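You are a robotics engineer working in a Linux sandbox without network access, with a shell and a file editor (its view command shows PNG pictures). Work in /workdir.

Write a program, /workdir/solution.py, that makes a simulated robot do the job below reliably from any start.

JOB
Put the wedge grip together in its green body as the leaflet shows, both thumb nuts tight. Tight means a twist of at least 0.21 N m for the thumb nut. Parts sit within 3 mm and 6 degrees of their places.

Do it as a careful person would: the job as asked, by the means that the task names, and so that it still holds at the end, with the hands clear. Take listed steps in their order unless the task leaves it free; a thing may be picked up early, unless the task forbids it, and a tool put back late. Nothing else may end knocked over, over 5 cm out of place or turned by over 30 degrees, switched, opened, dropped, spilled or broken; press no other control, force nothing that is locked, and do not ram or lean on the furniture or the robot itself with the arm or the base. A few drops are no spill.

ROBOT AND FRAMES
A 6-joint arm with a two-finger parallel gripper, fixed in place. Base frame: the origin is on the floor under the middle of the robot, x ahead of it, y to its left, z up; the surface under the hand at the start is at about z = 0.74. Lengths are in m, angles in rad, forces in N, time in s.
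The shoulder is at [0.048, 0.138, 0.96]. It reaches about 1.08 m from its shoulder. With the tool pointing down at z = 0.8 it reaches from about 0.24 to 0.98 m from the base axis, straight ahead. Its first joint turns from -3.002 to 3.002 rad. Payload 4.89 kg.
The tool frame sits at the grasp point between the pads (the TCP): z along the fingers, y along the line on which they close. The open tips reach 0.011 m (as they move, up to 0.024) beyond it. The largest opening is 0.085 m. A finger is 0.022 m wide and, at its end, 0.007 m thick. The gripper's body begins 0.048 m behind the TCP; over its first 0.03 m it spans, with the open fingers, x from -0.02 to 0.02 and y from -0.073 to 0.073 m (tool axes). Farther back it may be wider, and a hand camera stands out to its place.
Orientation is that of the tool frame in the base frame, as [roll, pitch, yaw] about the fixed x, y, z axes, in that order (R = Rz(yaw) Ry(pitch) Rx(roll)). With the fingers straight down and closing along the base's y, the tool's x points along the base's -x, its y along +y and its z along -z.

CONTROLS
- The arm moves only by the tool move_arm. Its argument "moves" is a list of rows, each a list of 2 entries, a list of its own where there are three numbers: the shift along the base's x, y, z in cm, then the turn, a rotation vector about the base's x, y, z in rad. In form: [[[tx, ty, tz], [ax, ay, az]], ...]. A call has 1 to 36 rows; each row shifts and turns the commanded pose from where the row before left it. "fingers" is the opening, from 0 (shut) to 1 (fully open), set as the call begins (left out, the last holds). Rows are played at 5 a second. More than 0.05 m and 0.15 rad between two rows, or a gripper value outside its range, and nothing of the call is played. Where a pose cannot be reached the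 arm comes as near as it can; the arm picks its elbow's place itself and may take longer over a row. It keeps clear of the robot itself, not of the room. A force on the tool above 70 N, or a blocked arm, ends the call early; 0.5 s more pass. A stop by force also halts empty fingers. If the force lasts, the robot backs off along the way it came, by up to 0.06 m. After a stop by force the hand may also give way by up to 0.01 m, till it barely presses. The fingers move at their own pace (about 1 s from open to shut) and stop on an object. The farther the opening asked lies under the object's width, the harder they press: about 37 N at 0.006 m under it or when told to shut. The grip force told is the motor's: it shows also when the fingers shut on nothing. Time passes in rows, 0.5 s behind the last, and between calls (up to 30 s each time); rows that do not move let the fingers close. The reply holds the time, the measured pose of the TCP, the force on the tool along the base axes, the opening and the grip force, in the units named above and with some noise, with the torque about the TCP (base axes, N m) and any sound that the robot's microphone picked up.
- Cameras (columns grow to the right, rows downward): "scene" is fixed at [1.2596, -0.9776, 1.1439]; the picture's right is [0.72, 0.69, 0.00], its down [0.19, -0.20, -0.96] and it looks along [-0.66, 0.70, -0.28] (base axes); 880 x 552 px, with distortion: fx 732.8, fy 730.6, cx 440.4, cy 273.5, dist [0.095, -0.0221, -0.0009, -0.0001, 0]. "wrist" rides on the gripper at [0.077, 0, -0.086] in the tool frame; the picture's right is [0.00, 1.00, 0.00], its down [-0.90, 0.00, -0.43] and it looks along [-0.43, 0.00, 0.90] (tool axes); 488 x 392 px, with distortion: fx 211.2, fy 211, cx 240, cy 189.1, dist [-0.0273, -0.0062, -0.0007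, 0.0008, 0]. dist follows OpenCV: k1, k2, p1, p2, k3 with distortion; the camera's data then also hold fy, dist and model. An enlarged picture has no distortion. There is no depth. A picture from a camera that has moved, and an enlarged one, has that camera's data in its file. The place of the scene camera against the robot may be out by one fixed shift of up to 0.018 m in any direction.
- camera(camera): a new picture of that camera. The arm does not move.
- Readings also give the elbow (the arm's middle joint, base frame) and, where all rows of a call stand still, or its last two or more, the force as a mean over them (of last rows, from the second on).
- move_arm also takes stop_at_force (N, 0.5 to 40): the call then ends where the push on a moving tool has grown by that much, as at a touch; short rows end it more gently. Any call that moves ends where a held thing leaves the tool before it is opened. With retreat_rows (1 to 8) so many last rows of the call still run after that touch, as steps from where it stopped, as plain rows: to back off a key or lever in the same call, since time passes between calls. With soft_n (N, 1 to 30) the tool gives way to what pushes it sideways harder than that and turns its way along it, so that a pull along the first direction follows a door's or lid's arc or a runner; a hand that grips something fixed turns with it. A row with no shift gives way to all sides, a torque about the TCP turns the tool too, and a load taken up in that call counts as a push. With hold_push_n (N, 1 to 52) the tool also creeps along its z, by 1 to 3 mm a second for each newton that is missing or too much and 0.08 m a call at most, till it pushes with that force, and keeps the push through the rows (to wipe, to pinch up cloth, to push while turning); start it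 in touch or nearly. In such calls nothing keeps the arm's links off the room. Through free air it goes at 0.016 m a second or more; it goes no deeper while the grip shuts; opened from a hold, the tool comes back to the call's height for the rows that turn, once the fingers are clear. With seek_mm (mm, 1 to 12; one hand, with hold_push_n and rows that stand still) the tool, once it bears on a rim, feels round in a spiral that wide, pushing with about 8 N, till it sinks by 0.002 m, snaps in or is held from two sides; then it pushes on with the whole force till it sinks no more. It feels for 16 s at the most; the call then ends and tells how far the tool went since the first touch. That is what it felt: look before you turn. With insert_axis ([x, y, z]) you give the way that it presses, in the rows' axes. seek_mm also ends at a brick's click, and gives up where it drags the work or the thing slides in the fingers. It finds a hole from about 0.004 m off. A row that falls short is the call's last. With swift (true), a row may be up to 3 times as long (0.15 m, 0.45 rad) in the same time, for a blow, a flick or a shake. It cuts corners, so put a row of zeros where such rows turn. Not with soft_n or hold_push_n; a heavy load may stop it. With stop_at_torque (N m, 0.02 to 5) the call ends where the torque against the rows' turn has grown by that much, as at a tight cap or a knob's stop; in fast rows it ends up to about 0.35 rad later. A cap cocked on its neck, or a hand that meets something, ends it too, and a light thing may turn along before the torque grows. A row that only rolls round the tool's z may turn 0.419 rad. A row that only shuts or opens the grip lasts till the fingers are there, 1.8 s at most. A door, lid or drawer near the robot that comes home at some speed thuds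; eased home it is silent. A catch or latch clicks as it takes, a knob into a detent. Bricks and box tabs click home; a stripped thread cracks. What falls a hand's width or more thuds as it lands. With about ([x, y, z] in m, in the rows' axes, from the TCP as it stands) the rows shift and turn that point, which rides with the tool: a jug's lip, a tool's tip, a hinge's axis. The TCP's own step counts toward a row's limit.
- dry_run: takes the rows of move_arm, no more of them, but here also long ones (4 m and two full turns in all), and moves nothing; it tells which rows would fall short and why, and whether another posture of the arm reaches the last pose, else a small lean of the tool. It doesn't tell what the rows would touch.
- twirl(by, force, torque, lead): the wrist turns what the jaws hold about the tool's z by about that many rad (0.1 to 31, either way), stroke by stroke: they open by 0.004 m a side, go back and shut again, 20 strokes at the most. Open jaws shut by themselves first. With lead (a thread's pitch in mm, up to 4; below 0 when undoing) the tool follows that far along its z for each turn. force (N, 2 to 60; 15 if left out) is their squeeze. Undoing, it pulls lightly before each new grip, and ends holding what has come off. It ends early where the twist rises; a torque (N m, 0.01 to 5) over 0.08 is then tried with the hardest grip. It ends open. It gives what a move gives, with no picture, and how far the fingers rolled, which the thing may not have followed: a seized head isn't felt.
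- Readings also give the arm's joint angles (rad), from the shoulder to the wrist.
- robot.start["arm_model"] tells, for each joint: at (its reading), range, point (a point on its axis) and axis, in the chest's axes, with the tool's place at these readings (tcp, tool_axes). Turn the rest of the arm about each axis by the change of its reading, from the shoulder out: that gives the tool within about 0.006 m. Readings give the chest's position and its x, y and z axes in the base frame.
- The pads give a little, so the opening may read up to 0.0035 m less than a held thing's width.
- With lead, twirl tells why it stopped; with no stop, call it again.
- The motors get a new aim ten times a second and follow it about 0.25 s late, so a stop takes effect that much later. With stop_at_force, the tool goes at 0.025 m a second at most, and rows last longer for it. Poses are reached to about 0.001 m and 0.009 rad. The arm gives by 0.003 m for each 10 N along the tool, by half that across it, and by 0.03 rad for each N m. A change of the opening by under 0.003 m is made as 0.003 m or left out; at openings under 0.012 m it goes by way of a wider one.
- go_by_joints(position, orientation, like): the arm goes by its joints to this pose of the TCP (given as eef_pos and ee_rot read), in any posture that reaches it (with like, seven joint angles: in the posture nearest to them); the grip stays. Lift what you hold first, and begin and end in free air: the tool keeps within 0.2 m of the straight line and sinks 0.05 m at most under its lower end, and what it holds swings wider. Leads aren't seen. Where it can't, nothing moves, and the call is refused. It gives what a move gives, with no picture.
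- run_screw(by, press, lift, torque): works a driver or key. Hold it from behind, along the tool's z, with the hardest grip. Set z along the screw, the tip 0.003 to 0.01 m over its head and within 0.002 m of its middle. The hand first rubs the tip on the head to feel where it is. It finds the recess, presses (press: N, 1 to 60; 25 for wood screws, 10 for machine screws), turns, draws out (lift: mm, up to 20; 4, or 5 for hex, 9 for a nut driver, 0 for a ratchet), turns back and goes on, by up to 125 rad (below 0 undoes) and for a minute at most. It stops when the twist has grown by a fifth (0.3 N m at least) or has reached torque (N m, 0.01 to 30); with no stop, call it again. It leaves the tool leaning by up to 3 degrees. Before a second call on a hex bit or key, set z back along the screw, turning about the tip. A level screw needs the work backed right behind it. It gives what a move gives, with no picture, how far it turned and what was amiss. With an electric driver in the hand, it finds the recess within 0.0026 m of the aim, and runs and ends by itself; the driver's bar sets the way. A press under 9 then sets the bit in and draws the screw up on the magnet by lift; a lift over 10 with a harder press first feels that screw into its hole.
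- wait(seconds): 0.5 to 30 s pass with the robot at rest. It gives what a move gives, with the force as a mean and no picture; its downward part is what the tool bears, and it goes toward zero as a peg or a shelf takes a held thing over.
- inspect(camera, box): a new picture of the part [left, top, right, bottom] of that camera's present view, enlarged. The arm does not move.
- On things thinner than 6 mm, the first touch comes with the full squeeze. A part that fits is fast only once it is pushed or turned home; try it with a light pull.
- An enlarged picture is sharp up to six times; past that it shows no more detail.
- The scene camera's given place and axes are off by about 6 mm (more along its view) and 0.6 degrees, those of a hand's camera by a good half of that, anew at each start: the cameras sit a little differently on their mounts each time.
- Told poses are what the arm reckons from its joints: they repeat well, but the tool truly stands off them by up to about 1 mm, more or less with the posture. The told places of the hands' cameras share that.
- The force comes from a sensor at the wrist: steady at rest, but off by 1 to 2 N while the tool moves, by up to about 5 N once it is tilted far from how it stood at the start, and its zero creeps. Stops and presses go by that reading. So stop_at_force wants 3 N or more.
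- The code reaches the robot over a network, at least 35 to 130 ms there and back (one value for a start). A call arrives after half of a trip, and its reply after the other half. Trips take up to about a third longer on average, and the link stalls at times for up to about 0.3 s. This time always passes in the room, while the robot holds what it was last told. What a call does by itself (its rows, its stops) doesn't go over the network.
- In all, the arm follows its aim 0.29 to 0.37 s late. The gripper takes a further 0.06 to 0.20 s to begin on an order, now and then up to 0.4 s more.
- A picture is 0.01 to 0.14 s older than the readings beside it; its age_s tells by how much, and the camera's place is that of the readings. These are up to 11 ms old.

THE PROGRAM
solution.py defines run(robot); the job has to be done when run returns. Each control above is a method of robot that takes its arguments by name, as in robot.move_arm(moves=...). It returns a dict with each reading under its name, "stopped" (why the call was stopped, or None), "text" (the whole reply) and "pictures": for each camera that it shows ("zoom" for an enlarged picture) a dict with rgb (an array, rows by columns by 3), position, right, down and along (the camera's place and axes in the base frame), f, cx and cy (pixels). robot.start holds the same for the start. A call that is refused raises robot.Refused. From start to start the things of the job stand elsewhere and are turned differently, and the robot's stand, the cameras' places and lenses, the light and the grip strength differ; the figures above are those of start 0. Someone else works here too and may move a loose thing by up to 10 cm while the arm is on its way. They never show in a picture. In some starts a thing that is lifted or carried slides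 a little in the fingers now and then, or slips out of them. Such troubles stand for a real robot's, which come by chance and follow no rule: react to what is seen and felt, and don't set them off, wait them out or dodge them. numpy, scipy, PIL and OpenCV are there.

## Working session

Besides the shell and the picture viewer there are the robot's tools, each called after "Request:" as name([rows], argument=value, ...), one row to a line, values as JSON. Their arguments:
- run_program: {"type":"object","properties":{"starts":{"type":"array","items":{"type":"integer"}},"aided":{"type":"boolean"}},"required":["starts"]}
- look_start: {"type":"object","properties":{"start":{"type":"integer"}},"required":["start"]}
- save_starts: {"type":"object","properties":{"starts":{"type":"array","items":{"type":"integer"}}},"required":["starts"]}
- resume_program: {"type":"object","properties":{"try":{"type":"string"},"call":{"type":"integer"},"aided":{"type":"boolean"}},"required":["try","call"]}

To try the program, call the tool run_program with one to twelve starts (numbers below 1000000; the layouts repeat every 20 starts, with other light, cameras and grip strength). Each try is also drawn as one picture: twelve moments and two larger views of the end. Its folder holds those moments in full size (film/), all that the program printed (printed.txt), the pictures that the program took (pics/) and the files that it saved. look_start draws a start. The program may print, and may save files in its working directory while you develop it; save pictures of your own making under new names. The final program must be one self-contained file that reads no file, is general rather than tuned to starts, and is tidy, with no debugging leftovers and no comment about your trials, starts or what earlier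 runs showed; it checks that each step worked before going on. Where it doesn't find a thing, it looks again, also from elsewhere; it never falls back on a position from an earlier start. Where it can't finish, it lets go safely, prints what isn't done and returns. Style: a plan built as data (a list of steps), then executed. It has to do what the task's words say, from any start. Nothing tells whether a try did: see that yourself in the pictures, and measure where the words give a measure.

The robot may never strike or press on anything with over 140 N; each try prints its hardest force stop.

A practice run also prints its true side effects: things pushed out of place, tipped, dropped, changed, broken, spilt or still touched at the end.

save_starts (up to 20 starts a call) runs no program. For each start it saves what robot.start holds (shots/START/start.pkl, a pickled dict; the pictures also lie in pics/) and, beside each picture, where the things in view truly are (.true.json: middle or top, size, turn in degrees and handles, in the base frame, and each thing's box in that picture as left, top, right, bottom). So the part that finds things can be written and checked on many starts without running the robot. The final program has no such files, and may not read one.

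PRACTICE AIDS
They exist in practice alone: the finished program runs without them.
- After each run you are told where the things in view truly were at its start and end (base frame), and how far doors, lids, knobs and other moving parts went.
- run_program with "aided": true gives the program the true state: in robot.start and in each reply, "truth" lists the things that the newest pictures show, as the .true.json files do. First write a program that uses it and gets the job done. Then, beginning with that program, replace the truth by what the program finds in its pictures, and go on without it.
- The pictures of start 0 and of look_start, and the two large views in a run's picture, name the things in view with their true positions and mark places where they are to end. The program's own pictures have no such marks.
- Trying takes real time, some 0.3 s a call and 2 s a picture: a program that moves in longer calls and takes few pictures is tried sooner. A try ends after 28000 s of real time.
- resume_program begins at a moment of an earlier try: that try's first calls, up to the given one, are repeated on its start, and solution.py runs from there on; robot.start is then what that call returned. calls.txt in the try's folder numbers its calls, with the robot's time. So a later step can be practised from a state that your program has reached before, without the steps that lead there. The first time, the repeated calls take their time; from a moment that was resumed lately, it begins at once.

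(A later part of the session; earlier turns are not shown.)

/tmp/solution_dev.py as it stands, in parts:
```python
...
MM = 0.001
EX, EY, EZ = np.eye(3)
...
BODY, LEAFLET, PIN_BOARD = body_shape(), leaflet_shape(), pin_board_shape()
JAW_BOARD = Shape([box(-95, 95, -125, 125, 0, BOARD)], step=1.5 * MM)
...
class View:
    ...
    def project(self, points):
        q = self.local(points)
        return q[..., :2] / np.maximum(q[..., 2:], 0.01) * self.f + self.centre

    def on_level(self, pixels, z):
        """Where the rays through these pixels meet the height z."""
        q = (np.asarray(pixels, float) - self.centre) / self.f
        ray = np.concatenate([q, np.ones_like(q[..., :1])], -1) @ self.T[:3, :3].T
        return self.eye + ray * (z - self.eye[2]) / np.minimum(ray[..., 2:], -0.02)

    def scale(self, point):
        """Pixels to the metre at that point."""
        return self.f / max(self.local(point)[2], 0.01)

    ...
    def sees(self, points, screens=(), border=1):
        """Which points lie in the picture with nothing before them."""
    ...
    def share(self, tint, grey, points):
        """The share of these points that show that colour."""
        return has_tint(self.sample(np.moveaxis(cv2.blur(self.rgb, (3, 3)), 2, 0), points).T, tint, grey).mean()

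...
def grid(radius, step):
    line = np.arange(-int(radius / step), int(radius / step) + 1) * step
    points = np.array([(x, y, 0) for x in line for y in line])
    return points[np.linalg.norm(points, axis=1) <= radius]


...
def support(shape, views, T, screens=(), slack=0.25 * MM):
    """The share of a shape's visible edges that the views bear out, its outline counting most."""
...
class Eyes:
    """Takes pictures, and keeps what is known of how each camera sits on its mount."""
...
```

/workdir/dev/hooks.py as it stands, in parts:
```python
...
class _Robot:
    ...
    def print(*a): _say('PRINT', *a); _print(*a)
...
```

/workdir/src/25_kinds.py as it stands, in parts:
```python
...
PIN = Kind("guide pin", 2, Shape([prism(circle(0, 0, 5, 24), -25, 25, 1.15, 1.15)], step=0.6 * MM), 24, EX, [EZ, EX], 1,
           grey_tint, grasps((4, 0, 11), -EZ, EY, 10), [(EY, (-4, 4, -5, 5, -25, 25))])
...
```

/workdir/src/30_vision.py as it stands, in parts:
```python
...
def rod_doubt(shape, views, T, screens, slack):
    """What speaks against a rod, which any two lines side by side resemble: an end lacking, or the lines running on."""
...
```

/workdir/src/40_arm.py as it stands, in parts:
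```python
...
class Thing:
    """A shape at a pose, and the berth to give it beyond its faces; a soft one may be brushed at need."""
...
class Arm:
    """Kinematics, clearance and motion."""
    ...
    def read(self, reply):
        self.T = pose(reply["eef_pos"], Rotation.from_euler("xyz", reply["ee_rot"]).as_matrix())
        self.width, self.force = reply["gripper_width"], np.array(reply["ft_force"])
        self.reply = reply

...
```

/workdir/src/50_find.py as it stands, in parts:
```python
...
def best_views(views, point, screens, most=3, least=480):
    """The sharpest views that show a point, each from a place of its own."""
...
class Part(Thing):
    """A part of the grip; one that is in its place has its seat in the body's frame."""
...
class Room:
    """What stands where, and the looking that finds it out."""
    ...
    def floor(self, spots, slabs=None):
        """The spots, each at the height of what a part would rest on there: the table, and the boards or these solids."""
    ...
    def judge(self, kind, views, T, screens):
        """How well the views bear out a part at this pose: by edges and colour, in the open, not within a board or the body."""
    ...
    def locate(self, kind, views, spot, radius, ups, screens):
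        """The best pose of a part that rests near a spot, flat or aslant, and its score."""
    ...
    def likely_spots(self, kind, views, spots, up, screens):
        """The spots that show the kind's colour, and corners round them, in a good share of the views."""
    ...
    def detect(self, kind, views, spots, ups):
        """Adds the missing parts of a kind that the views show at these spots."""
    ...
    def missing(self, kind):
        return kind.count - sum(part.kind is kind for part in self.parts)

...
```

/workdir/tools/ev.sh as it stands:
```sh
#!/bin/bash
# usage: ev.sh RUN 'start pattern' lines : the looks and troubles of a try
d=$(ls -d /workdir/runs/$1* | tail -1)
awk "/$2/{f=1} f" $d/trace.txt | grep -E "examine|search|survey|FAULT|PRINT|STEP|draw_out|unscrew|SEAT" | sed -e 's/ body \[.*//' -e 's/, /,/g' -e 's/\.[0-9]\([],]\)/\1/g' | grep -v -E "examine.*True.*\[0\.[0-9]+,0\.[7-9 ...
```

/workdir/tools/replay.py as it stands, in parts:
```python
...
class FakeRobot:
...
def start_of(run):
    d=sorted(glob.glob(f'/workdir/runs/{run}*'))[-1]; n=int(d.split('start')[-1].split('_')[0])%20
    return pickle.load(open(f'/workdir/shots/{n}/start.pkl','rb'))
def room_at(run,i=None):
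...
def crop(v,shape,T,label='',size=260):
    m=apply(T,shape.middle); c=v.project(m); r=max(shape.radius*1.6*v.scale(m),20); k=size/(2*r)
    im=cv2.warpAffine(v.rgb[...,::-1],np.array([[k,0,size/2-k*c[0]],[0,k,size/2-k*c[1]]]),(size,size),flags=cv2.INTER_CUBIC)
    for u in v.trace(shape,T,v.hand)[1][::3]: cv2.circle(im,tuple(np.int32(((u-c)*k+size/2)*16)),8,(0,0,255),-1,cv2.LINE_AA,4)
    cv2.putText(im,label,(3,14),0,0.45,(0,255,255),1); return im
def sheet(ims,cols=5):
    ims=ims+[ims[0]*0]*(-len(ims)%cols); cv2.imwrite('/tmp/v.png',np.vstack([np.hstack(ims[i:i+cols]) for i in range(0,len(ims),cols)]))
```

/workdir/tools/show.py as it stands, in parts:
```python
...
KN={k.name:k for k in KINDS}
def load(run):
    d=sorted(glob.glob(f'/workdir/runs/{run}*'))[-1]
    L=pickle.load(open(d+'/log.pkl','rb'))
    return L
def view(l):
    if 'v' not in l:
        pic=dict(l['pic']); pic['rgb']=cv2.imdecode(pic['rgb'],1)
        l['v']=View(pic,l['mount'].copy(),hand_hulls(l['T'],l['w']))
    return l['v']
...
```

View /tmp/v.png

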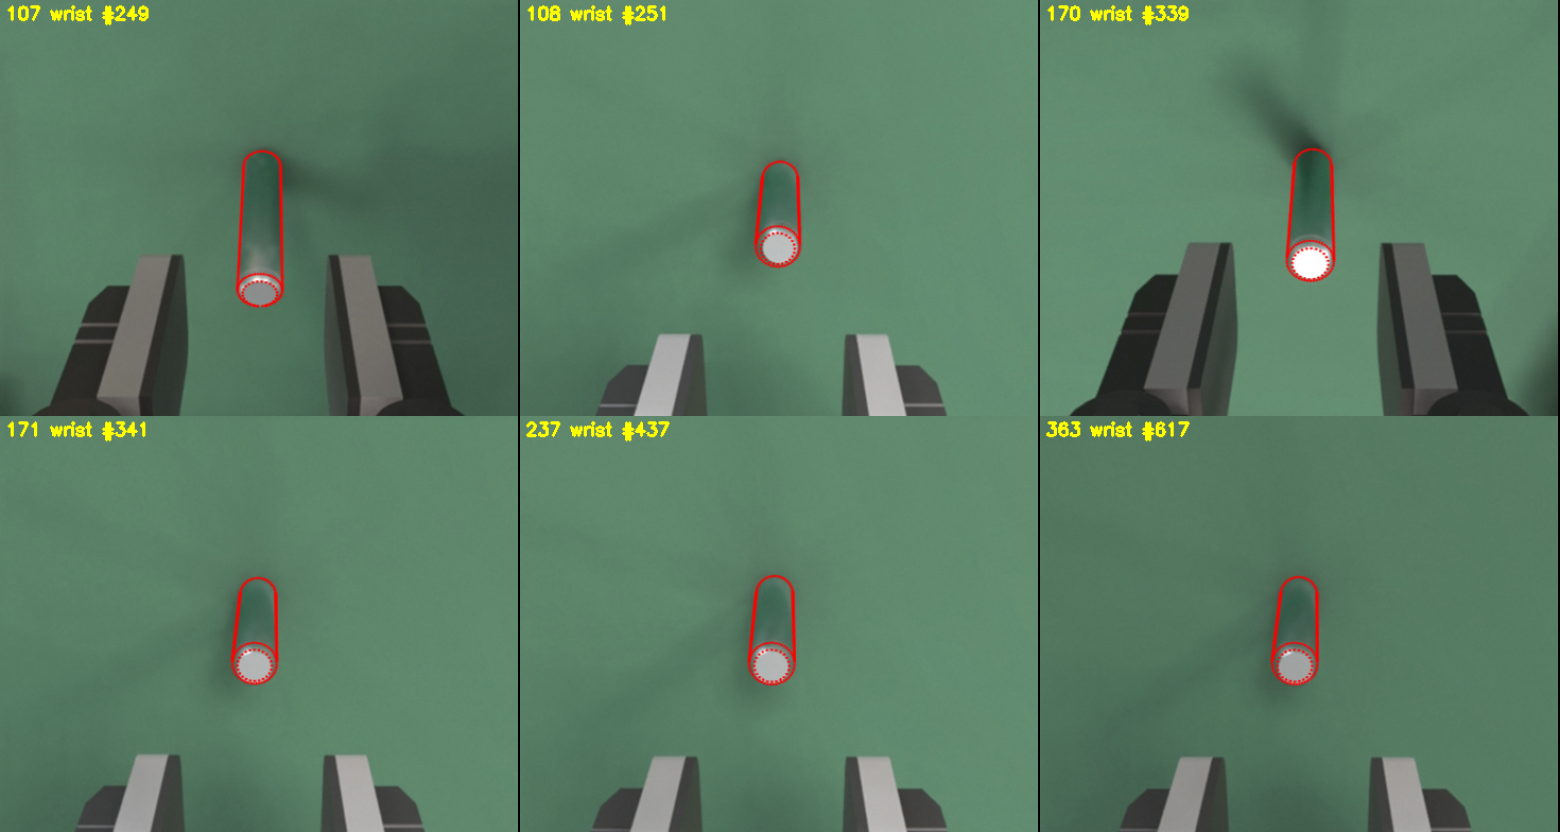

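```bash
cd /workdir && export OMP_NUM_THREADS=1 && awk '/STEP right guide pin/{f=1} f' runs/028_start14/trace.txt | grep -E "examine|search |survey|FAULT|PRINT|STEP|draw_out|unscrew|SEAT|reach_round|look_at_grip|set_down" | sed -e 's/ body \[.*//' -e 's/, /,/g' -e 's/\.[0-9]\([],]\)/\1/g' | cut -c1-170 | head -90
```

```text
STEP right guide pin # 175
  examine [0.0s #177] True guide pin [385,463,772][0,-0,0] views [79] [0.76] err[0,0,-0] yaw 135.0 tilt 0
  examine [0.1s #180] True guide pin [385,462,772][0,0,0] views [79,80] [0.66,0] err[0,-0,-0] yaw 135.0 tilt 0
  reach_round [0.4s #182] cost 0.33 seats True w 10 open 24 rel 18 pick [382,460,807][180,-0,-134] end [618,386,816][179,0,134]
FAULT right guide pin near 0
PRINT right guide pin: test drop
  examine [0.3s #206] True guide pin [356,474,752][-93,-90,-106] views [91] [0.84] err[1,-1,-10] yaw 36.0 tilt 117
  search [5.6s #206] pics 92
  examine [0.0s #208] True guide pin [427,421,772][0,0,-3] views [92] [0.82] err[-0,0,-0] yaw 135.0 tilt 0
  examine [0.0s #211] True guide pin [428,421,772][0,0,-3] views [92,93] [0.81,0.81] err[0,0,-0] yaw 135.0 tilt 0
  reach_round [0.4s #213] cost 0.33 seats True w 10 open 24 rel 18 pick [425,418,807][180,0,-138] end [618,386,816][179,0,134]
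  look_at_grip [0.3s #219] grip [-2,0,35][179,-0,0] views [95,96] [0.82,0.85] err[-0,-0,0] yaw 49.0 tilt 0
  look_at_grip [0.3s #223] grip [-2,0,35][179,-0,0] views [98,99] [0.81,0.87] err[-0,0,0] yaw 49.0 tilt 0
  SEAT right guide pin off [-0,-0,-0] deg 1.3 views [100,101] err[0,0,0] yaw 49.0 tilt 0
STEP left guide pin # 230
  examine [0.0s #232] True guide pin [356,473,752][180,-90,-21] views [102] [0.75] err[1,-2,-10] yaw 36.0 tilt 117
  examine [1.6s #235] True guide pin [355,475,763][39,-53,116] views [102,103] [0.71,0.86] err[0,-0,0] yaw 36.0 tilt 117
  examine [0.1s #237] True guide pin [355,475,762][39,-54,116] views [102,103,104] [0.82,0.86,0.82] err[0,-0,-0] yaw 36.0 tilt 117
  reach_round [8.7s #239] cost 0.67 seats False w 10 open 24 rel 24 pick [358,473,777][-174,32,-12] end [727,485,775][180,-30,124]
  look_at_grip [0.3s #245] grip [6,0,14][-179,29,179] views [105,106] [0.74,0] err[-0,0,0] yaw 149.0 tilt 180
  set_down [0.6s #250] 
  examine [0.0s #252] True guide pin [721,493,765][0,-0,-55] views [107] [0] err[0,-0,0] yaw 149.0 tilt 180
  examine [0.9s #254] True guide pin [721,493,765][0,-0,1] views [107,108] [0,0.65] err[0,-0,0] yaw 149.0 tilt 180
  reach_round [1.2s #256] cost 0.32 seats True w 10 open 24 rel 18 pick [724,496,800][-180,0,-149] end [668,335,816][179,0,134]
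FAULT left guide pin near 0
PRINT left guide pin: test drop
  search [1.7s #278] pics 119
  examine [0.9s #280] True guide pin [749,445,745][-1,-90,124] views [119] [0.68] err[0,-0,0] yaw -146.0 tilt 90
  examine [1.1s #283] True guide pin [749,445,745][-144,-90,-91] views [119,120] [0.66,0.69] err[0,-0,0] yaw -146.0 tilt 90
  reach_round [2.3s #285] cost 0.69 seats False w 10 open 24 rel 24 pick [749,445,767][-180,0,-56] end [720,494,768][180,0,169]
  look_at_grip [0.3s #290] grip [-0,0,21][111,89,110] views [121,122] [0.71,0.33] err[-0,-0,0] yaw 80.0 tilt 90
  set_down [0.4s #295] 
  examine [0.9s #297] True guide pin [721,494,740][-83,-35,-105] views [123] [0.66] err[0,-0,-4] yaw 79.0 tilt 90
  reach_round TROUBLE there is no room to take the guide pin
PRINT left guide pin: there is no room to take the guide pin
  examine [0.9s #299] True guide pin [721,494,741][-83,-35,-105] views [124] [0.67] err[0,-0,-4] yaw 79.0 tilt 90
  examine [0.9s #301] True guide pin [721,494,741][-83,-35,-105] views [125] [0.63] err[0,-0,-3] yaw 79.0 tilt 90
  examine [0.1s #304] True guide pin [721,495,742][-83,-35,-105] views [125,126] [0.62,0.72] err[0,0,-2] yaw 79.0 tilt 90
  reach_round [1.2s #306] cost 2.21 seats False w 50 open 64 rel 64 pick [719,488,764][-179,-1,-107] end [724,486,766][174,3,-76]
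  look_at_grip [0.2s #311] grip [-7,-0,20][94,-11,-4] views [127,128] [0.74,0.24] err[-0,1,-1] yaw 63.0 tilt 95
  set_down [0.3s #316] 
  examine [0.9s #318] True guide pin [722,493,743][94,-39,-69] views [129] [0] err[1,-1,-1] yaw 113.0 tilt 90
  examine [0.9s #320] True guide pin [722,493,745][92,-39,-68] views [129,130] [0.75,0.69] err[1,-1,0] yaw 113.0 tilt 90
  reach_round [7.0s #322] cost 0.86 seats False w 50 open 64 rel 64 pick [720,497,767][178,10,-60] end [727,494,767][176,5,-169]
PRINT left guide pin: the fingers shut to 0.000 m on the guide pin
  examine [0.2s #328] False guide pin [724,494,745][95,-69,-72] views [131] [-0] err[41,-3,0] yaw 88.0 tilt 90
  survey [62.2s #436] pics 212
  search [101.5s #436] pics 212
  reach_round TROUBLE the guide pin was not where it had been seen
PRINT left guide pin: the guide pin was not where it had been seen
  examine [1.0s #450] False guide pin [683,496,745][-134,-90,132] views [222] [0.35] err[0,-1,-0] yaw 88.0 tilt 90
  examine [0.0s #452] True guide pin [683,498,745][-165,-90,164] views [223] [0.84] err[0,0,0] yaw 88.0 tilt 90
  search [6.0s #452] pics 224
  examine [1.0s #454] True guide pin [683,497,745][-148,-90,147] views [224] [0] err[0,-0,0] yaw 88.0 tilt 90
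  examine [0.1s #457] True guide pin [683,497,745][-174,-90,172] views [224,225] [0.62,0.89] err[0,-0,0] yaw 88.0 tilt 90
  reach_round [1.3s #459] cost 2.39 seats False w 10 open 24 rel 24 pick [675,498,768][-180,30,178] end [707,514,773][180,-60,-55]
  set_down TROUBLE the arm was stopped on its way (stopped in row 6: the held thing left the tool; the commanded pose is now the measured one)
PRINT left guide pin: the arm was stopped on its way (stopped in row 6: the held thing left the tool; the commanded pose is now the measured one)
  examine [1.1s #479] True guide pin [659,488,745][167,-90,-163] views [236] [0.65] err[-0,0,0] yaw 94.0 tilt 90
  search [6.3s #479] pics 237
  examine [0.0s #481] True guide pin [659,488,745][105,-90,-101] views [237] [0.85] err[-0,0,0] yaw 94.0 tilt 90
  examine [0.1s #484] True guide pin [659,488,745][-178,-90,-177] views [237,238] [0.82,0.71] err[-0,0,0] yaw 94.0 tilt 90
  reach_round [0.5s #486] cost 0.67 seats False w 10 open 24 rel 24 pick [659,488,767][-180,0,-175] end [720,494,768][180,0,169]
  look_at_grip [0.3s #491] grip [0,0,21][-121,89,-122] views [239,240] [0.69,0.34] err[-0,0,0] yaw 80.0 tilt 90
  set_down [0.3s #496] 
  examine [1.0s #498] True guide pin [721,495,745][-92,-90,82] views [241] [0.64] err[-0,0,0] yaw 80.0 tilt 90
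  examine [0.3s #500] True guide pin [722,495,745][38,-90,-47] views [241,242] [0.62,0.66] err[0,0,0] yaw 80.0 tilt 90
  reach_round [7.9s #502] cost 2.39 seats False w 10 open 24 rel 24 pick [708,497,765][-180,-45,-8] end [709,511,779][180,45,124]
  look_at_grip [0.3s #508] grip [-5,-0,23][179,43,0] views [243,244] [0.52,0.81] err[-1,0,1] yaw -133.0 tilt 178
  set_down [0.6s #513] 
  examine [0.0s #515] True guide pin [721,494,765][-0,0,123] views [245] [0.75] err[0,-0,-24] yaw -133.0 tilt 178
  examine [1.2s #517] False guide pin [721,494,765][-0,0,123] views [245,246] [0.75,0.23] err[0,-0,-24] yaw -133.0 tilt 178
  examine [0.2s #603] True guide pin [722,494,765][0,-0,-0] views [307] [0] err[1,-0,-24] yaw -133.0 tilt 178
  survey [37.4s #603] pics 308
  search [83.5s #603] pics 308
  reach_round TROUBLE the guide pin was not where it had been seen
PRINT left guide pin: the guide pin was not where it had been seen
  examine [0.0s #605] True guide pin [722,494,765][0,-0,-0] views [308] [0.83] err[1,-0,-24] yaw -133.0 tilt 178
  examine [1.1s #607] True guide pin [721,494,765][0,-0,-0] views [308,309] [0.52,0.59] err[0,-0,-24] yaw -133.0 tilt 178
  reach_round [1.4s #609] cost 0.32 seats True w 10 open 24 rel 18 pick [725,496,800][180,0,-150] end [668,335,816][179,0,134]
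PRINT left guide pin: the arm was stopped on its way (stopped in row 13: the held thing left the tool; the commanded pose is now the measured one)
PRINT looking at a guide pin: the camera cannot be brought into view
PRINT looking at a guide pin: the camera cannot be brought into view
  survey [64.4s #723] pics 390
  search [102.5s #723] pics 390
  examine [0.0s #737] True guide pin [722,382,745][174,-90,-57] views [400] [0.77] err[-0,-0,0] yaw -153.0 tilt 90
  search [5.2s #737] pics 401
  examine [0.0s #739] True guide pin [722,383,745][179,-90,-62] views [401] [0.81] err[-0,0,0] yaw -153.0 tilt 90
  examine [0.1s #742] True guide pin [723,382,745][-60,-90,177] views [401,402] [0.54,0.77] err[0,-0,0] yaw -153.0 tilt 90
  reach_round [0.6s #744] cost 0.93 seats False w 51 open 65 rel 65 pick [726,384,763][-180,0,-145] end [720,498,764][-180,0,-93]
```

```bash
cd /workdir && export OMP_NUM_THREADS=1 && sed -i "s#-e 's/\\\\.\[0-9\]\\\\(\[\],\]\\\\)/\\\\1/g'#-e 's/\\\\([1-9][0-9]*\\\\)\\\\.[0-9]\\\\([],]\\\\)/\\\\1\\\\2/g'#" tools/ev.sh && cat tools/ev.sh | tail -1; cat > /tmp/a.py <<'E'
exec(open('/workdir/tools/replay.py').read())
L=load('028_start14')
for i in list(range(131,142))+list(range(310,324)):
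    l=L[i]; print(i,l['tag'],l['cam'],l['pic']['rgb'].shape if hasattr(l['pic']['rgb'],'shape') else '', [(np.round(t['centre'],3).tolist(),t['tilt']) for t in l['truth'] if t['name']=='guide pin'])
E
python /tmp/a.py; python tools/show.py 028_start14 131n 132n 137n 222 311n 316n
```

```text
awk "/$2/{f=1} f" $d/trace.txt | grep -E "examine|search|survey|FAULT|PRINT|STEP|draw_out|unscrew|SEAT" | sed -e 's/ body \[.*//' -e 's/, /,/g' -e 's/\([1-9][0-9]*\)\.[0-9]\([],]\)/\1\2/g' | grep -v -E "examine.*True.*\[0\.[0-9]+,0\.[7-9][0-9]?\] err\[-?[01],-?[01],-?[01]\]" | cut -c1-150 | head -$3
131 #328 wrist (46928,) [([0.621, 0.383, 0.781], 0), ([0.683, 0.498, 0.745], 90)]
132 #330 wrist (71436,) [([0.621, 0.383, 0.781], 0), ([0.683, 0.498, 0.745], 90)]
133 #331 wrist (64026,) [([0.621, 0.383, 0.781], 0), ([0.683, 0.498, 0.745], 90)]
134 #332 wrist (50500,) [([0.621, 0.383, 0.781], 0), ([0.683, 0.498, 0.745], 90)]
135 #333 wrist (68392,) [([0.621, 0.383, 0.781], 0), ([0.683, 0.498, 0.745], 90)]
136 #334 wrist (46851,) [([0.621, 0.383, 0.781], 0), ([0.683, 0.498, 0.745], 90)]
137 #336 wrist (75467,) [([0.621, 0.383, 0.781], 0), ([0.683, 0.498, 0.745], 90)]
138 #337 wrist (50878,) [([0.621, 0.383, 0.781], 0), ([0.683, 0.498, 0.745], 90)]
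139 #338 wrist (50080,) [([0.621, 0.383, 0.781], 0), ([0.683, 0.498, 0.745], 90)]
140 #339 wrist (66992,) [([0.621, 0.383, 0.781], 0), ([0.683, 0.498, 0.745], 90)]
141 #340 wrist (59891,) [([0.621, 0.383, 0.781], 0), ([0.683, 0.498, 0.745], 90)]
310 #617 wrist (71065,) [([0.621, 0.383, 0.781], 0), ([0.723, 0.383, 0.745], 90)]
311 #618 wrist (51756,) [([0.621, 0.383, 0.781], 0), ([0.723, 0.383, 0.745], 90)]
312 #619 wrist (66843,) [([0.621, 0.383, 0.781], 0), ([0.723, 0.383, 0.745], 90)]
313 #620 wrist (58013,) [([0.621, 0.383, 0.781], 0), ([0.723, 0.383, 0.745], 90)]
314 #621 wrist (68363,) [([0.621, 0.383, 0.781], 0), ([0.723, 0.383, 0.745], 90)]
315 #623 wrist (75288,) [([0.621, 0.383, 0.781], 0), ([0.723, 0.383, 0.745], 90)]
316 #624 wrist (62300,) [([0.621, 0.383, 0.781], 0), ([0.723, 0.383, 0.745], 90)]
317 #625 wrist (75240,) [([0.621, 0.383, 0.781], 0), ([0.723, 0.383, 0.745], 90)]
318 #626 wrist (52980,) [([0.621, 0.383, 0.781], 0), ([0.723, 0.383, 0.745], 90)]
319 #627 wrist (83620,) [([0.621, 0.383, 0.781], 0), ([0.723, 0.383, 0.745], 90)]
320 #629 wrist (82754,) [([0.621, 0.383, 0.781], 0), ([0.723, 0.383, 0.745], 90)]
321 #631 wrist (63082,) [([0.621, 0.383, 0.781], 0), ([0.723, 0.383, 0.745], 90)]
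322 #633 wrist (65621,) [([0.621, 0.383, 0.781], 0), ([0.723, 0.383, 0.745], 90)]
323 #635 wrist (69903,) [([0.621, 0.383, 0.781], 0), ([0.723, 0.383, 0.745], 90)]
```

View /tmp/v.png

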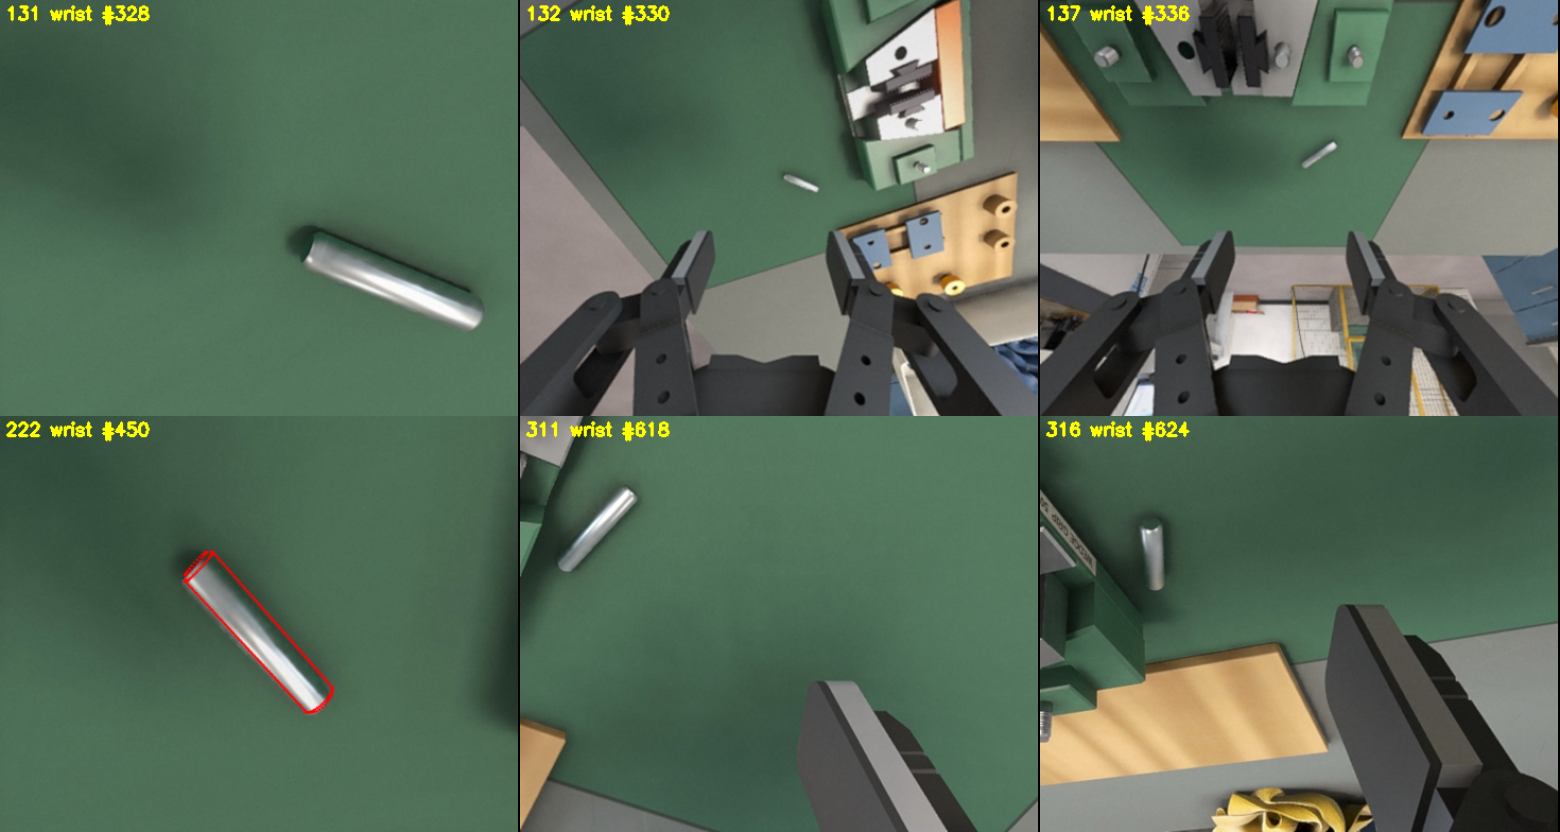

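```bash
cd /workdir && export OMP_NUM_THREADS=1 && cat > /tmp/a.py <<'E'
exec(open('/workdir/tools/replay.py').read())
for a,b,true in ((132,142,(0.683,0.498,0.745)),(310,320,(0.723,0.383,0.745))):
    L,room,i=room_at('028_start14',a-1)
    room.parts=[p for p in room.parts if not (p.kind is PIN and p.seat is None)]
    views=[view(L[j]) for j in range(a,b)]
    true=np.array(true)
    screens=room.screens()
    spots=room.floor(true+grid(0.2,0.003))
    for up in PIN.ups:
        lk=room.likely_spots(PIN,views,spots,up,screens)
        print('up',up,len(lk),(np.linalg.norm((lk-true)[:,:2],axis=1)<0.012).sum())
    for v in views:
        if v.sees(true[None]+[[0,0,0.003]],screens)[0]:
            px=v.project(true+[0,0,0.003]).astype(int); print('  scale',round(v.scale(true)),'rgb',v.rgb[px[1],px[0]],room.grey, v.share(PIN.tint,room.grey,true+grid(0.003,0.001)+[0,0,.003]))
    seeing=best_views(views,true+0.015*EZ,screens)
    s,T=room.locate(PIN,seeing,true*[1,1,0]+[0,0,0.74],0.012,PIN.ups,screens)
    print('locate',s,T[:3,3],T[:3,2],[round(support(PIN.shape,[v],T,screens,.4*MM),2) for v in seeing],rod_doubt(PIN.shape,seeing,T,screens,.4*MM))
    ol=Room.locate
    def lo(self,kind,views,spot,*r):
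        o=ol(self,kind,views,spot,*r); print('   try',spot,round(o[0],2)); return o
    Room.locate=lo
    room.detect(PIN,views,true+grid(0.2,0.003),PIN.ups)
    Room.locate=ol
    print([(p.middle,p.sure) for p in room.parts if p.kind is PIN])
E
python /tmp/a.py
```

```text
up [0. 0. 1.] 1241 8
up [1. 0. 0.] 780 21
  scale 700 rgb [197 200 198] [141.  142.5 133. ] 1.0
  scale 2037 rgb [239 237 236] [141.  142.5 133. ] 1.0
  scale 1361 rgb [253 252 248] [141.  142.5 133. ] 1.0
  scale 1350 rgb [255 255 255] [141.  142.5 133. ] 1.0
  scale 772 rgb [138 143 142] [141.  142.5 133. ] 1.0
  scale 2289 rgb [159 164 163] [141.  142.5 133. ] 1.0
  scale 1201 rgb [156 158 158] [141.  142.5 133. ] 1.0
  scale 1237 rgb [132 137 136] [141.  142.5 133. ] 1.0
locate 0.5274491683859759 [0.6833 0.4969 0.7449] [-0.9995  0.0322 -0.    ] [np.float64(0.67), np.float64(0.45)] 0.05731684894349637
   try [0.683  0.498  0.7401] 0.53
   try [0.506  0.438  0.7401] 0.22
   try [0.512  0.579  0.7472] 0.45
   try [0.56   0.588  0.7401] 0.58
   try [0.506  0.465  0.7472] 0.6
[(array([0.6212, 0.3837, 0.7812]), False), (array([0.5199, 0.4743, 0.7562]), np.False_)]
up [0. 0. 1.] 2085 9
up [1. 0. 0.] 833 24
  scale 694 rgb [165 167 167] [141.  142.5 133. ] 0.9655172413793104
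  scale 2018 rgb [175 180 179] [141.  142.5 133. ] 1.0
  scale 2011 rgb [180 180 180] [141.  142.5 133. ] 1.0
  scale 1348 rgb [176 181 180] [141.  142.5 133. ] 1.0
  scale 1346 rgb [165 170 169] [141.  142.5 133. ] 1.0
  scale 684 rgb [127 132 133] [141.  142.5 133. ] 1.0
  scale 2044 rgb [122 128 127] [141.  142.5 133. ] 0.9655172413793104
  scale 2035 rgb [125 130 129] [141.  142.5 133. ] 0.9655172413793104
  scale 1118 rgb [127 133 132] [141.  142.5 133. ] 1.0
  scale 1135 rgb [138 144 143] [141.  142.5 133. ] 1.0
locate 0.37605445579156604 [0.7227 0.383  0.7451] [ 0.4553 -0.8904  0.0001] [np.float64(0.61), np.float64(0.53)] 0.21509266747393685
   try [0.723  0.383  0.7401] 0.38
   try [0.873  0.281  0.7401] 0.03
   try [0.54   0.353  0.7401] -0.6
   try [0.921  0.365  0.7401] -0.07
   try [0.534  0.443  0.7401] 0.08
[(array([0.6212, 0.3837, 0.7812]), False)]
```

```bash
cd /workdir && cat /tmp/t27.py; for r in runs/02[3-8]*; do echo $r $(grep -c "FAULT.*pin" $r/trace.txt) $(du -m $r/log.pkl | cut -f1); done
```

```text
exec(open('/workdir/tools/replay.py').read())
C=pickle.load(open('/tmp/c1.pkl','rb'))
def rep(tag,room,vs,T,sc):
    a=support(PIN.shape,vs,T,sc,.0004); b=0
    on=[support(PIN.shape,vs,T@pose((0,0,z)),sc,.0004) for z in (-.05,.05)]
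    print(tag,f'{a:.2f} round {b:.2f} on {on[0]:.2f} {on[1]:.2f} judge {room.judge(PIN,vs,T,sc):.2f}')
for run in sorted({c['run'] for c in C}):
    L,room,i=room_at(run); room.parts=[p for p in room.parts if p.kind is not PIN]
    for c in (c for c in C if c['run']==run and c['hide'] and c['kind']=='guide pin' and c['old']>.5):
        rep(('T' if c['err']<.005 else 'f')+run,room,[view(L[j]) for j in c['views']],c['T'],room.screens())
L,room,i=room_at('025',174); views=[view(L[j]) for j in range(171,175)]; room.parts=[p for p in room.parts if p.kind is not PIN or p.seat is not None];sc=room.screens()
for tag,spot in (('f',[.708,-.293,.747]),('T',[.771,-.155,.74])):
    spot=np.array(spot); vs=best_views(views,spot,sc); s,T=room.locate(PIN,vs,spot,.012,PIN.ups,sc); rep(tag,room,vs,T,sc)
for j in (185,197,198,199,204,205,210): rep(f'f{j}',room,[view(L[j])],L[j]['fits'][-1][1],sc)
for j in (169,170): rep(f'T{j}',room,[view(L[j])],L[j]['fits'][0][1],sc)
L,room,i=room_at('019_start15',113); room.parts=[p for p in room.parts if p.kind is not PIN or p.seat is not None];sc=room.screens()
for j in (113,114): rep(f'T{j}',room,[view(L[j])],L[j]['fits'][0][1],sc)
runs/023_start11 0 61
runs/024_start11 0 4
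runs/025_start7 1 23
runs/026_start15
runs/027_start12 2 84
runs/027_start13 1 89
runs/028_start13 1 56
runs/028_start14 2 45grep: runs/026_start15/trace.txt: No such file or directory
du: cannot access 'runs/026_start15/log.pkl': No such file or directory
```

```bash
cd /workdir && export OMP_NUM_THREADS=1 && cat > tools/pinset.py <<'E'
# gathers candidate poses of pins (true and phantom) from the searches of earlier tries
exec(open('/workdir/tools/replay.py').read())
out=[]
for run in sys.argv[2:]:
    L=load(run)
    same=lambda a,b: np.allclose(L[a]['T'],L[b]['T'],atol=1e-3)
    whole=lambda j: L[j]['cam']=='wrist' and 'dist' in L[j]['pic']
    first=next(j for j,l in enumerate(L) if 'room' in l)
    starts=[j for j in range(first,len(L)-10) if whole(j) and whole(j+5) and all(same(j,j+k) and same(j+5,j+5+k) for k in range(5)) and not any(whole(j+k) for k in (1,2,3,4,6,7,8,9))]
    seen=[]
    for a in starts:
        tr={tuple(t['centre']):t for l in L[a:a+10] for t in l['truth'] if t['name']=='guide pin'}
        key=(tuple(sorted(tr)),tuple(L[a]['T'][:3,3].round(2)))
        if key in seen or len(seen)>7: continue
        seen.append(key)
        LL,room,i=room_at(run,a)
        room.parts=[p for p in room.parts if not (p.kind is PIN and p.seat is None)]
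        if not room.missing(PIN): continue
        views=[view(LL[j]) for j in range(a,a+10)]
        for k,v in enumerate(views): v.id=a+k
        spot=views[0].on_level(views[0].centre,0.74)
        got=[]
        osc=Room.scored
        def sc(self,kind,vs,guesses,give,screens):
            r=osc(self,kind,vs,guesses,give,screens); got.extend((s,T,[v.id for v in vs]) for s,T in sorted(r,key=lambda x:-x[0])[:2]); return r
        Room.scored=sc
        room.detect(PIN,views,spot+grid(0.22,0.003),PIN.ups)
        Room.scored=osc
        for s,T,ids in got:
            e=min([np.linalg.norm((T[:3,3]-c)[:2 if t['tilt']>170 else 3]) for c,t in tr.items()]+[1])
            out.append(dict(run=run,at=a,views=ids,T=T,old=s,err=e))
        print(run,a,len(got),sum(o['err']<.004 for o in out),flush=True)
        del LL,views
pickle.dump(out,open(sys.argv[1],'wb'))
E
(python tools/pinset.py /tmp/p1.pkl 025 027_start12 028_start14 > /tmp/o1.txt 2>&1 &) ; python tools/pinset.py /tmp/p2.pkl 027_start13 028_start13 > /tmp/o2.txt 2>&1; sleep 45; tail -n 30 /tmp/o1.txt /tmp/o2.txt | tr '\n' ';'
```

```text
==> /tmp/o1.txt <==;027_start12 81 22 3;027_start12 103 16 3;027_start12 108 20 3;027_start12 113 22 3;027_start12 118 30 3;027_start12 123 26 4;027_start12 135 32 7;027_start12 140 18 7;028_start14 81 22 10;028_start14 109 2 12;028_start14 132 24 14;028_start14 162 14 14;028_start14 167 14 14;028_start14 172 18 14;028_start14 177 12 15;028_start14 182 18 15;;==> /tmp/o2.txt <==;027_start13 83 26 2;027_start13 107 16 2;027_start13 118 28 5;027_start13 123 28 5;027_start13 128 20 6;027_start13 133 20 6;027_start13 138 28 9;027_start13 143 22 9;028_start13 82 26 12;028_start13 109 24 15;028_start13 139 12 15;028_start13 150 28 15;028_start13 155 2 16;028_start13 160 26 16;028_start13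 204 12 16;028_start13 209 20 16;
```

```bash
cd /workdir && export OMP_NUM_THREADS=1 && cat > /tmp/b.py <<'E'
exec(open('/workdir/tools/replay.py').read())
C=pickle.load(open('/tmp/p1.pkl','rb'))+pickle.load(open('/tmp/p2.pkl','rb'))
# close views
for run in ['025','027_start12','028_start14','027_start13','028_start13','019_start15']:
    L=load(run); seen=[]
    for j,l in enumerate(L):
        if l['cam']=='wrist' and l['w']>0.02 and l.get('fits') and l['fits'][0][0]=='guide pin':
            T=l['fits'][0][1]
            tr=[t for t in l['truth'] if t['name']=='guide pin']
            e=min([np.linalg.norm((T[:3,3]-t['centre'])[:2 if t['tilt']>170 else 3]) for t in tr]+[1])
            key=(tuple(T[:3,3].round(2)),tuple(l['T'][:3,3].round(2)))
            if key in seen: continue
            seen.append(key)
            C.append(dict(run=run,at=j,views=[j],T=T,old=None,err=e))
D=[]
for run in sorted({c['run'] for c in C}):
    L,room,i=room_at(run)
    for c in [c for c in C if c['run']==run]:
        if 0.004<c['err']<0.03 or (c['old'] is not None and c['old']<0.25 and c['err']>.004): continue
        r=next(m['room'] for m in L[c['at']:]+L[::-1] if 'room' in m)
        c['room']=r
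        if any(np.linalg.norm(d['T'][:3,3]-c['T'][:3,3])<.003 and d['views']==c['views'] and d['run']==run for d in D): continue
        c['logs']=[{k:L[j][k] for k in ('pic','T','w','cam')}|{'mount':room.eyes.mounts[L[j]['cam']].copy()} for j in c['views']]
        D.append(c)
print(len(D),sum(c['err']<.004 for c in D))
pickle.dump(D,open('/tmp/pins.pkl','wb'))
E
python /tmp/b.py
cat > tools/pinlib.py <<'E'
exec(open('/workdir/tools/replay.py').read())
D=pickle.load(open('/tmp/pins.pkl','rb'))
_rb=FakeRobot(start_of('028_start13'))
def room_of(c):
    r=c['room']; arm=Arm(_rb); room=Room(arm,Eyes(_rb,arm))
    room.body=Thing(BODY,r['body']); arm.table=r['table']; room.grey=r['grey']
    if r['leaflet'] is not None: room.leaflet=Thing(LEAFLET,r['leaflet'],.001)
    room.boards={k:Thing({-1:JAW_BOARD,1:PIN_BOARD}[k],T,.0005) for k,T in r['boards'].items()}
    for n,T,s in r['parts']:
        if n!='guide pin' or (s is not None and np.linalg.norm(T[:3,3]-c['T'][:3,3])>.01):
            p=Part(KN[n],T,0); p.seat=s; room.parts.append(p)
    return room
def views_of(c): return [view(dict(l)) for l in c['logs']]
E
cat > /tmp/c.py <<'E'
exec(open('/workdir/tools/pinlib.py').read())
for c in D:
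    room=room_of(c); vs=views_of(c); c['s']=room.judge(PIN,vs,c['T'],room.screens())
T=sorted([c for c in D if c['err']<.004],key=lambda c:c['s']); F=sorted([c for c in D if c['err']>.004],key=lambda c:-c['s'])
print('true',np.round([c['s'] for c in T],2)); print('phantom',np.round([c['s'] for c in F],2)[:40])
sheet([crop(views_of(c)[0],PIN.shape,c['T'],f"{'T' if c['err']<.004 else 'f'} {c['s']:.2f} n{len(c['views'])} {c['run'][-6:]}",220) for c in T[:14]+F[:21]],7)
E
python /tmp/c.py
```

```text
270 132
true [-0.1  -0.08 -0.05  0.02  0.13  0.14  0.16  0.16  0.17  0.22  0.23  0.23  0.33  0.33  0.33  0.34  0.38  0.4   0.4   0.5   0.51  0.54  0.55  0.55  0.56  0.56  0.58  0.59  0.61  0.61  0.63  0.63  0.63
  0.64  0.64  0.64  0.65  0.67  0.68  0.68  0.68  0.68  0.69  0.69  0.7   0.7   0.7   0.71  0.71  0.71  0.72  0.72  0.72  0.72  0.72  0.72  0.73  0.73  0.74  0.74  0.75  0.75  0.75  0.75  0.75  0.75
  0.75  0.76  0.76  0.76  0.76  0.76  0.76  0.76  0.77  0.77  0.77  0.77  0.77  0.77  0.78  0.78  0.78  0.79  0.79  0.79  0.79  0.79  0.8   0.8   0.8   0.8   0.8   0.81  0.81  0.81  0.81  0.81  0.81
  0.81  0.81  0.81  0.81  0.81  0.81  0.82  0.82  0.82  0.82  0.82  0.82  0.83  0.83  0.84  0.84  0.84  0.85  0.85  0.85  0.86  0.86  0.86  0.87  0.87  0.88  0.88  0.88  0.88  0.89  0.89  0.89  0.89]
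phantom [0.77 0.69 0.68 0.66 0.62 0.62 0.62 0.61 0.59 0.58 0.58 0.57 0.56 0.55 0.54 0.54 0.52 0.52 0.51 0.51 0.5  0.48 0.48 0.47 0.47 0.47 0.47 0.46 0.46 0.46 0.46 0.46 0.45 0.43 0.43 0.43 0.42 0.42 0.42
 0.41]
```

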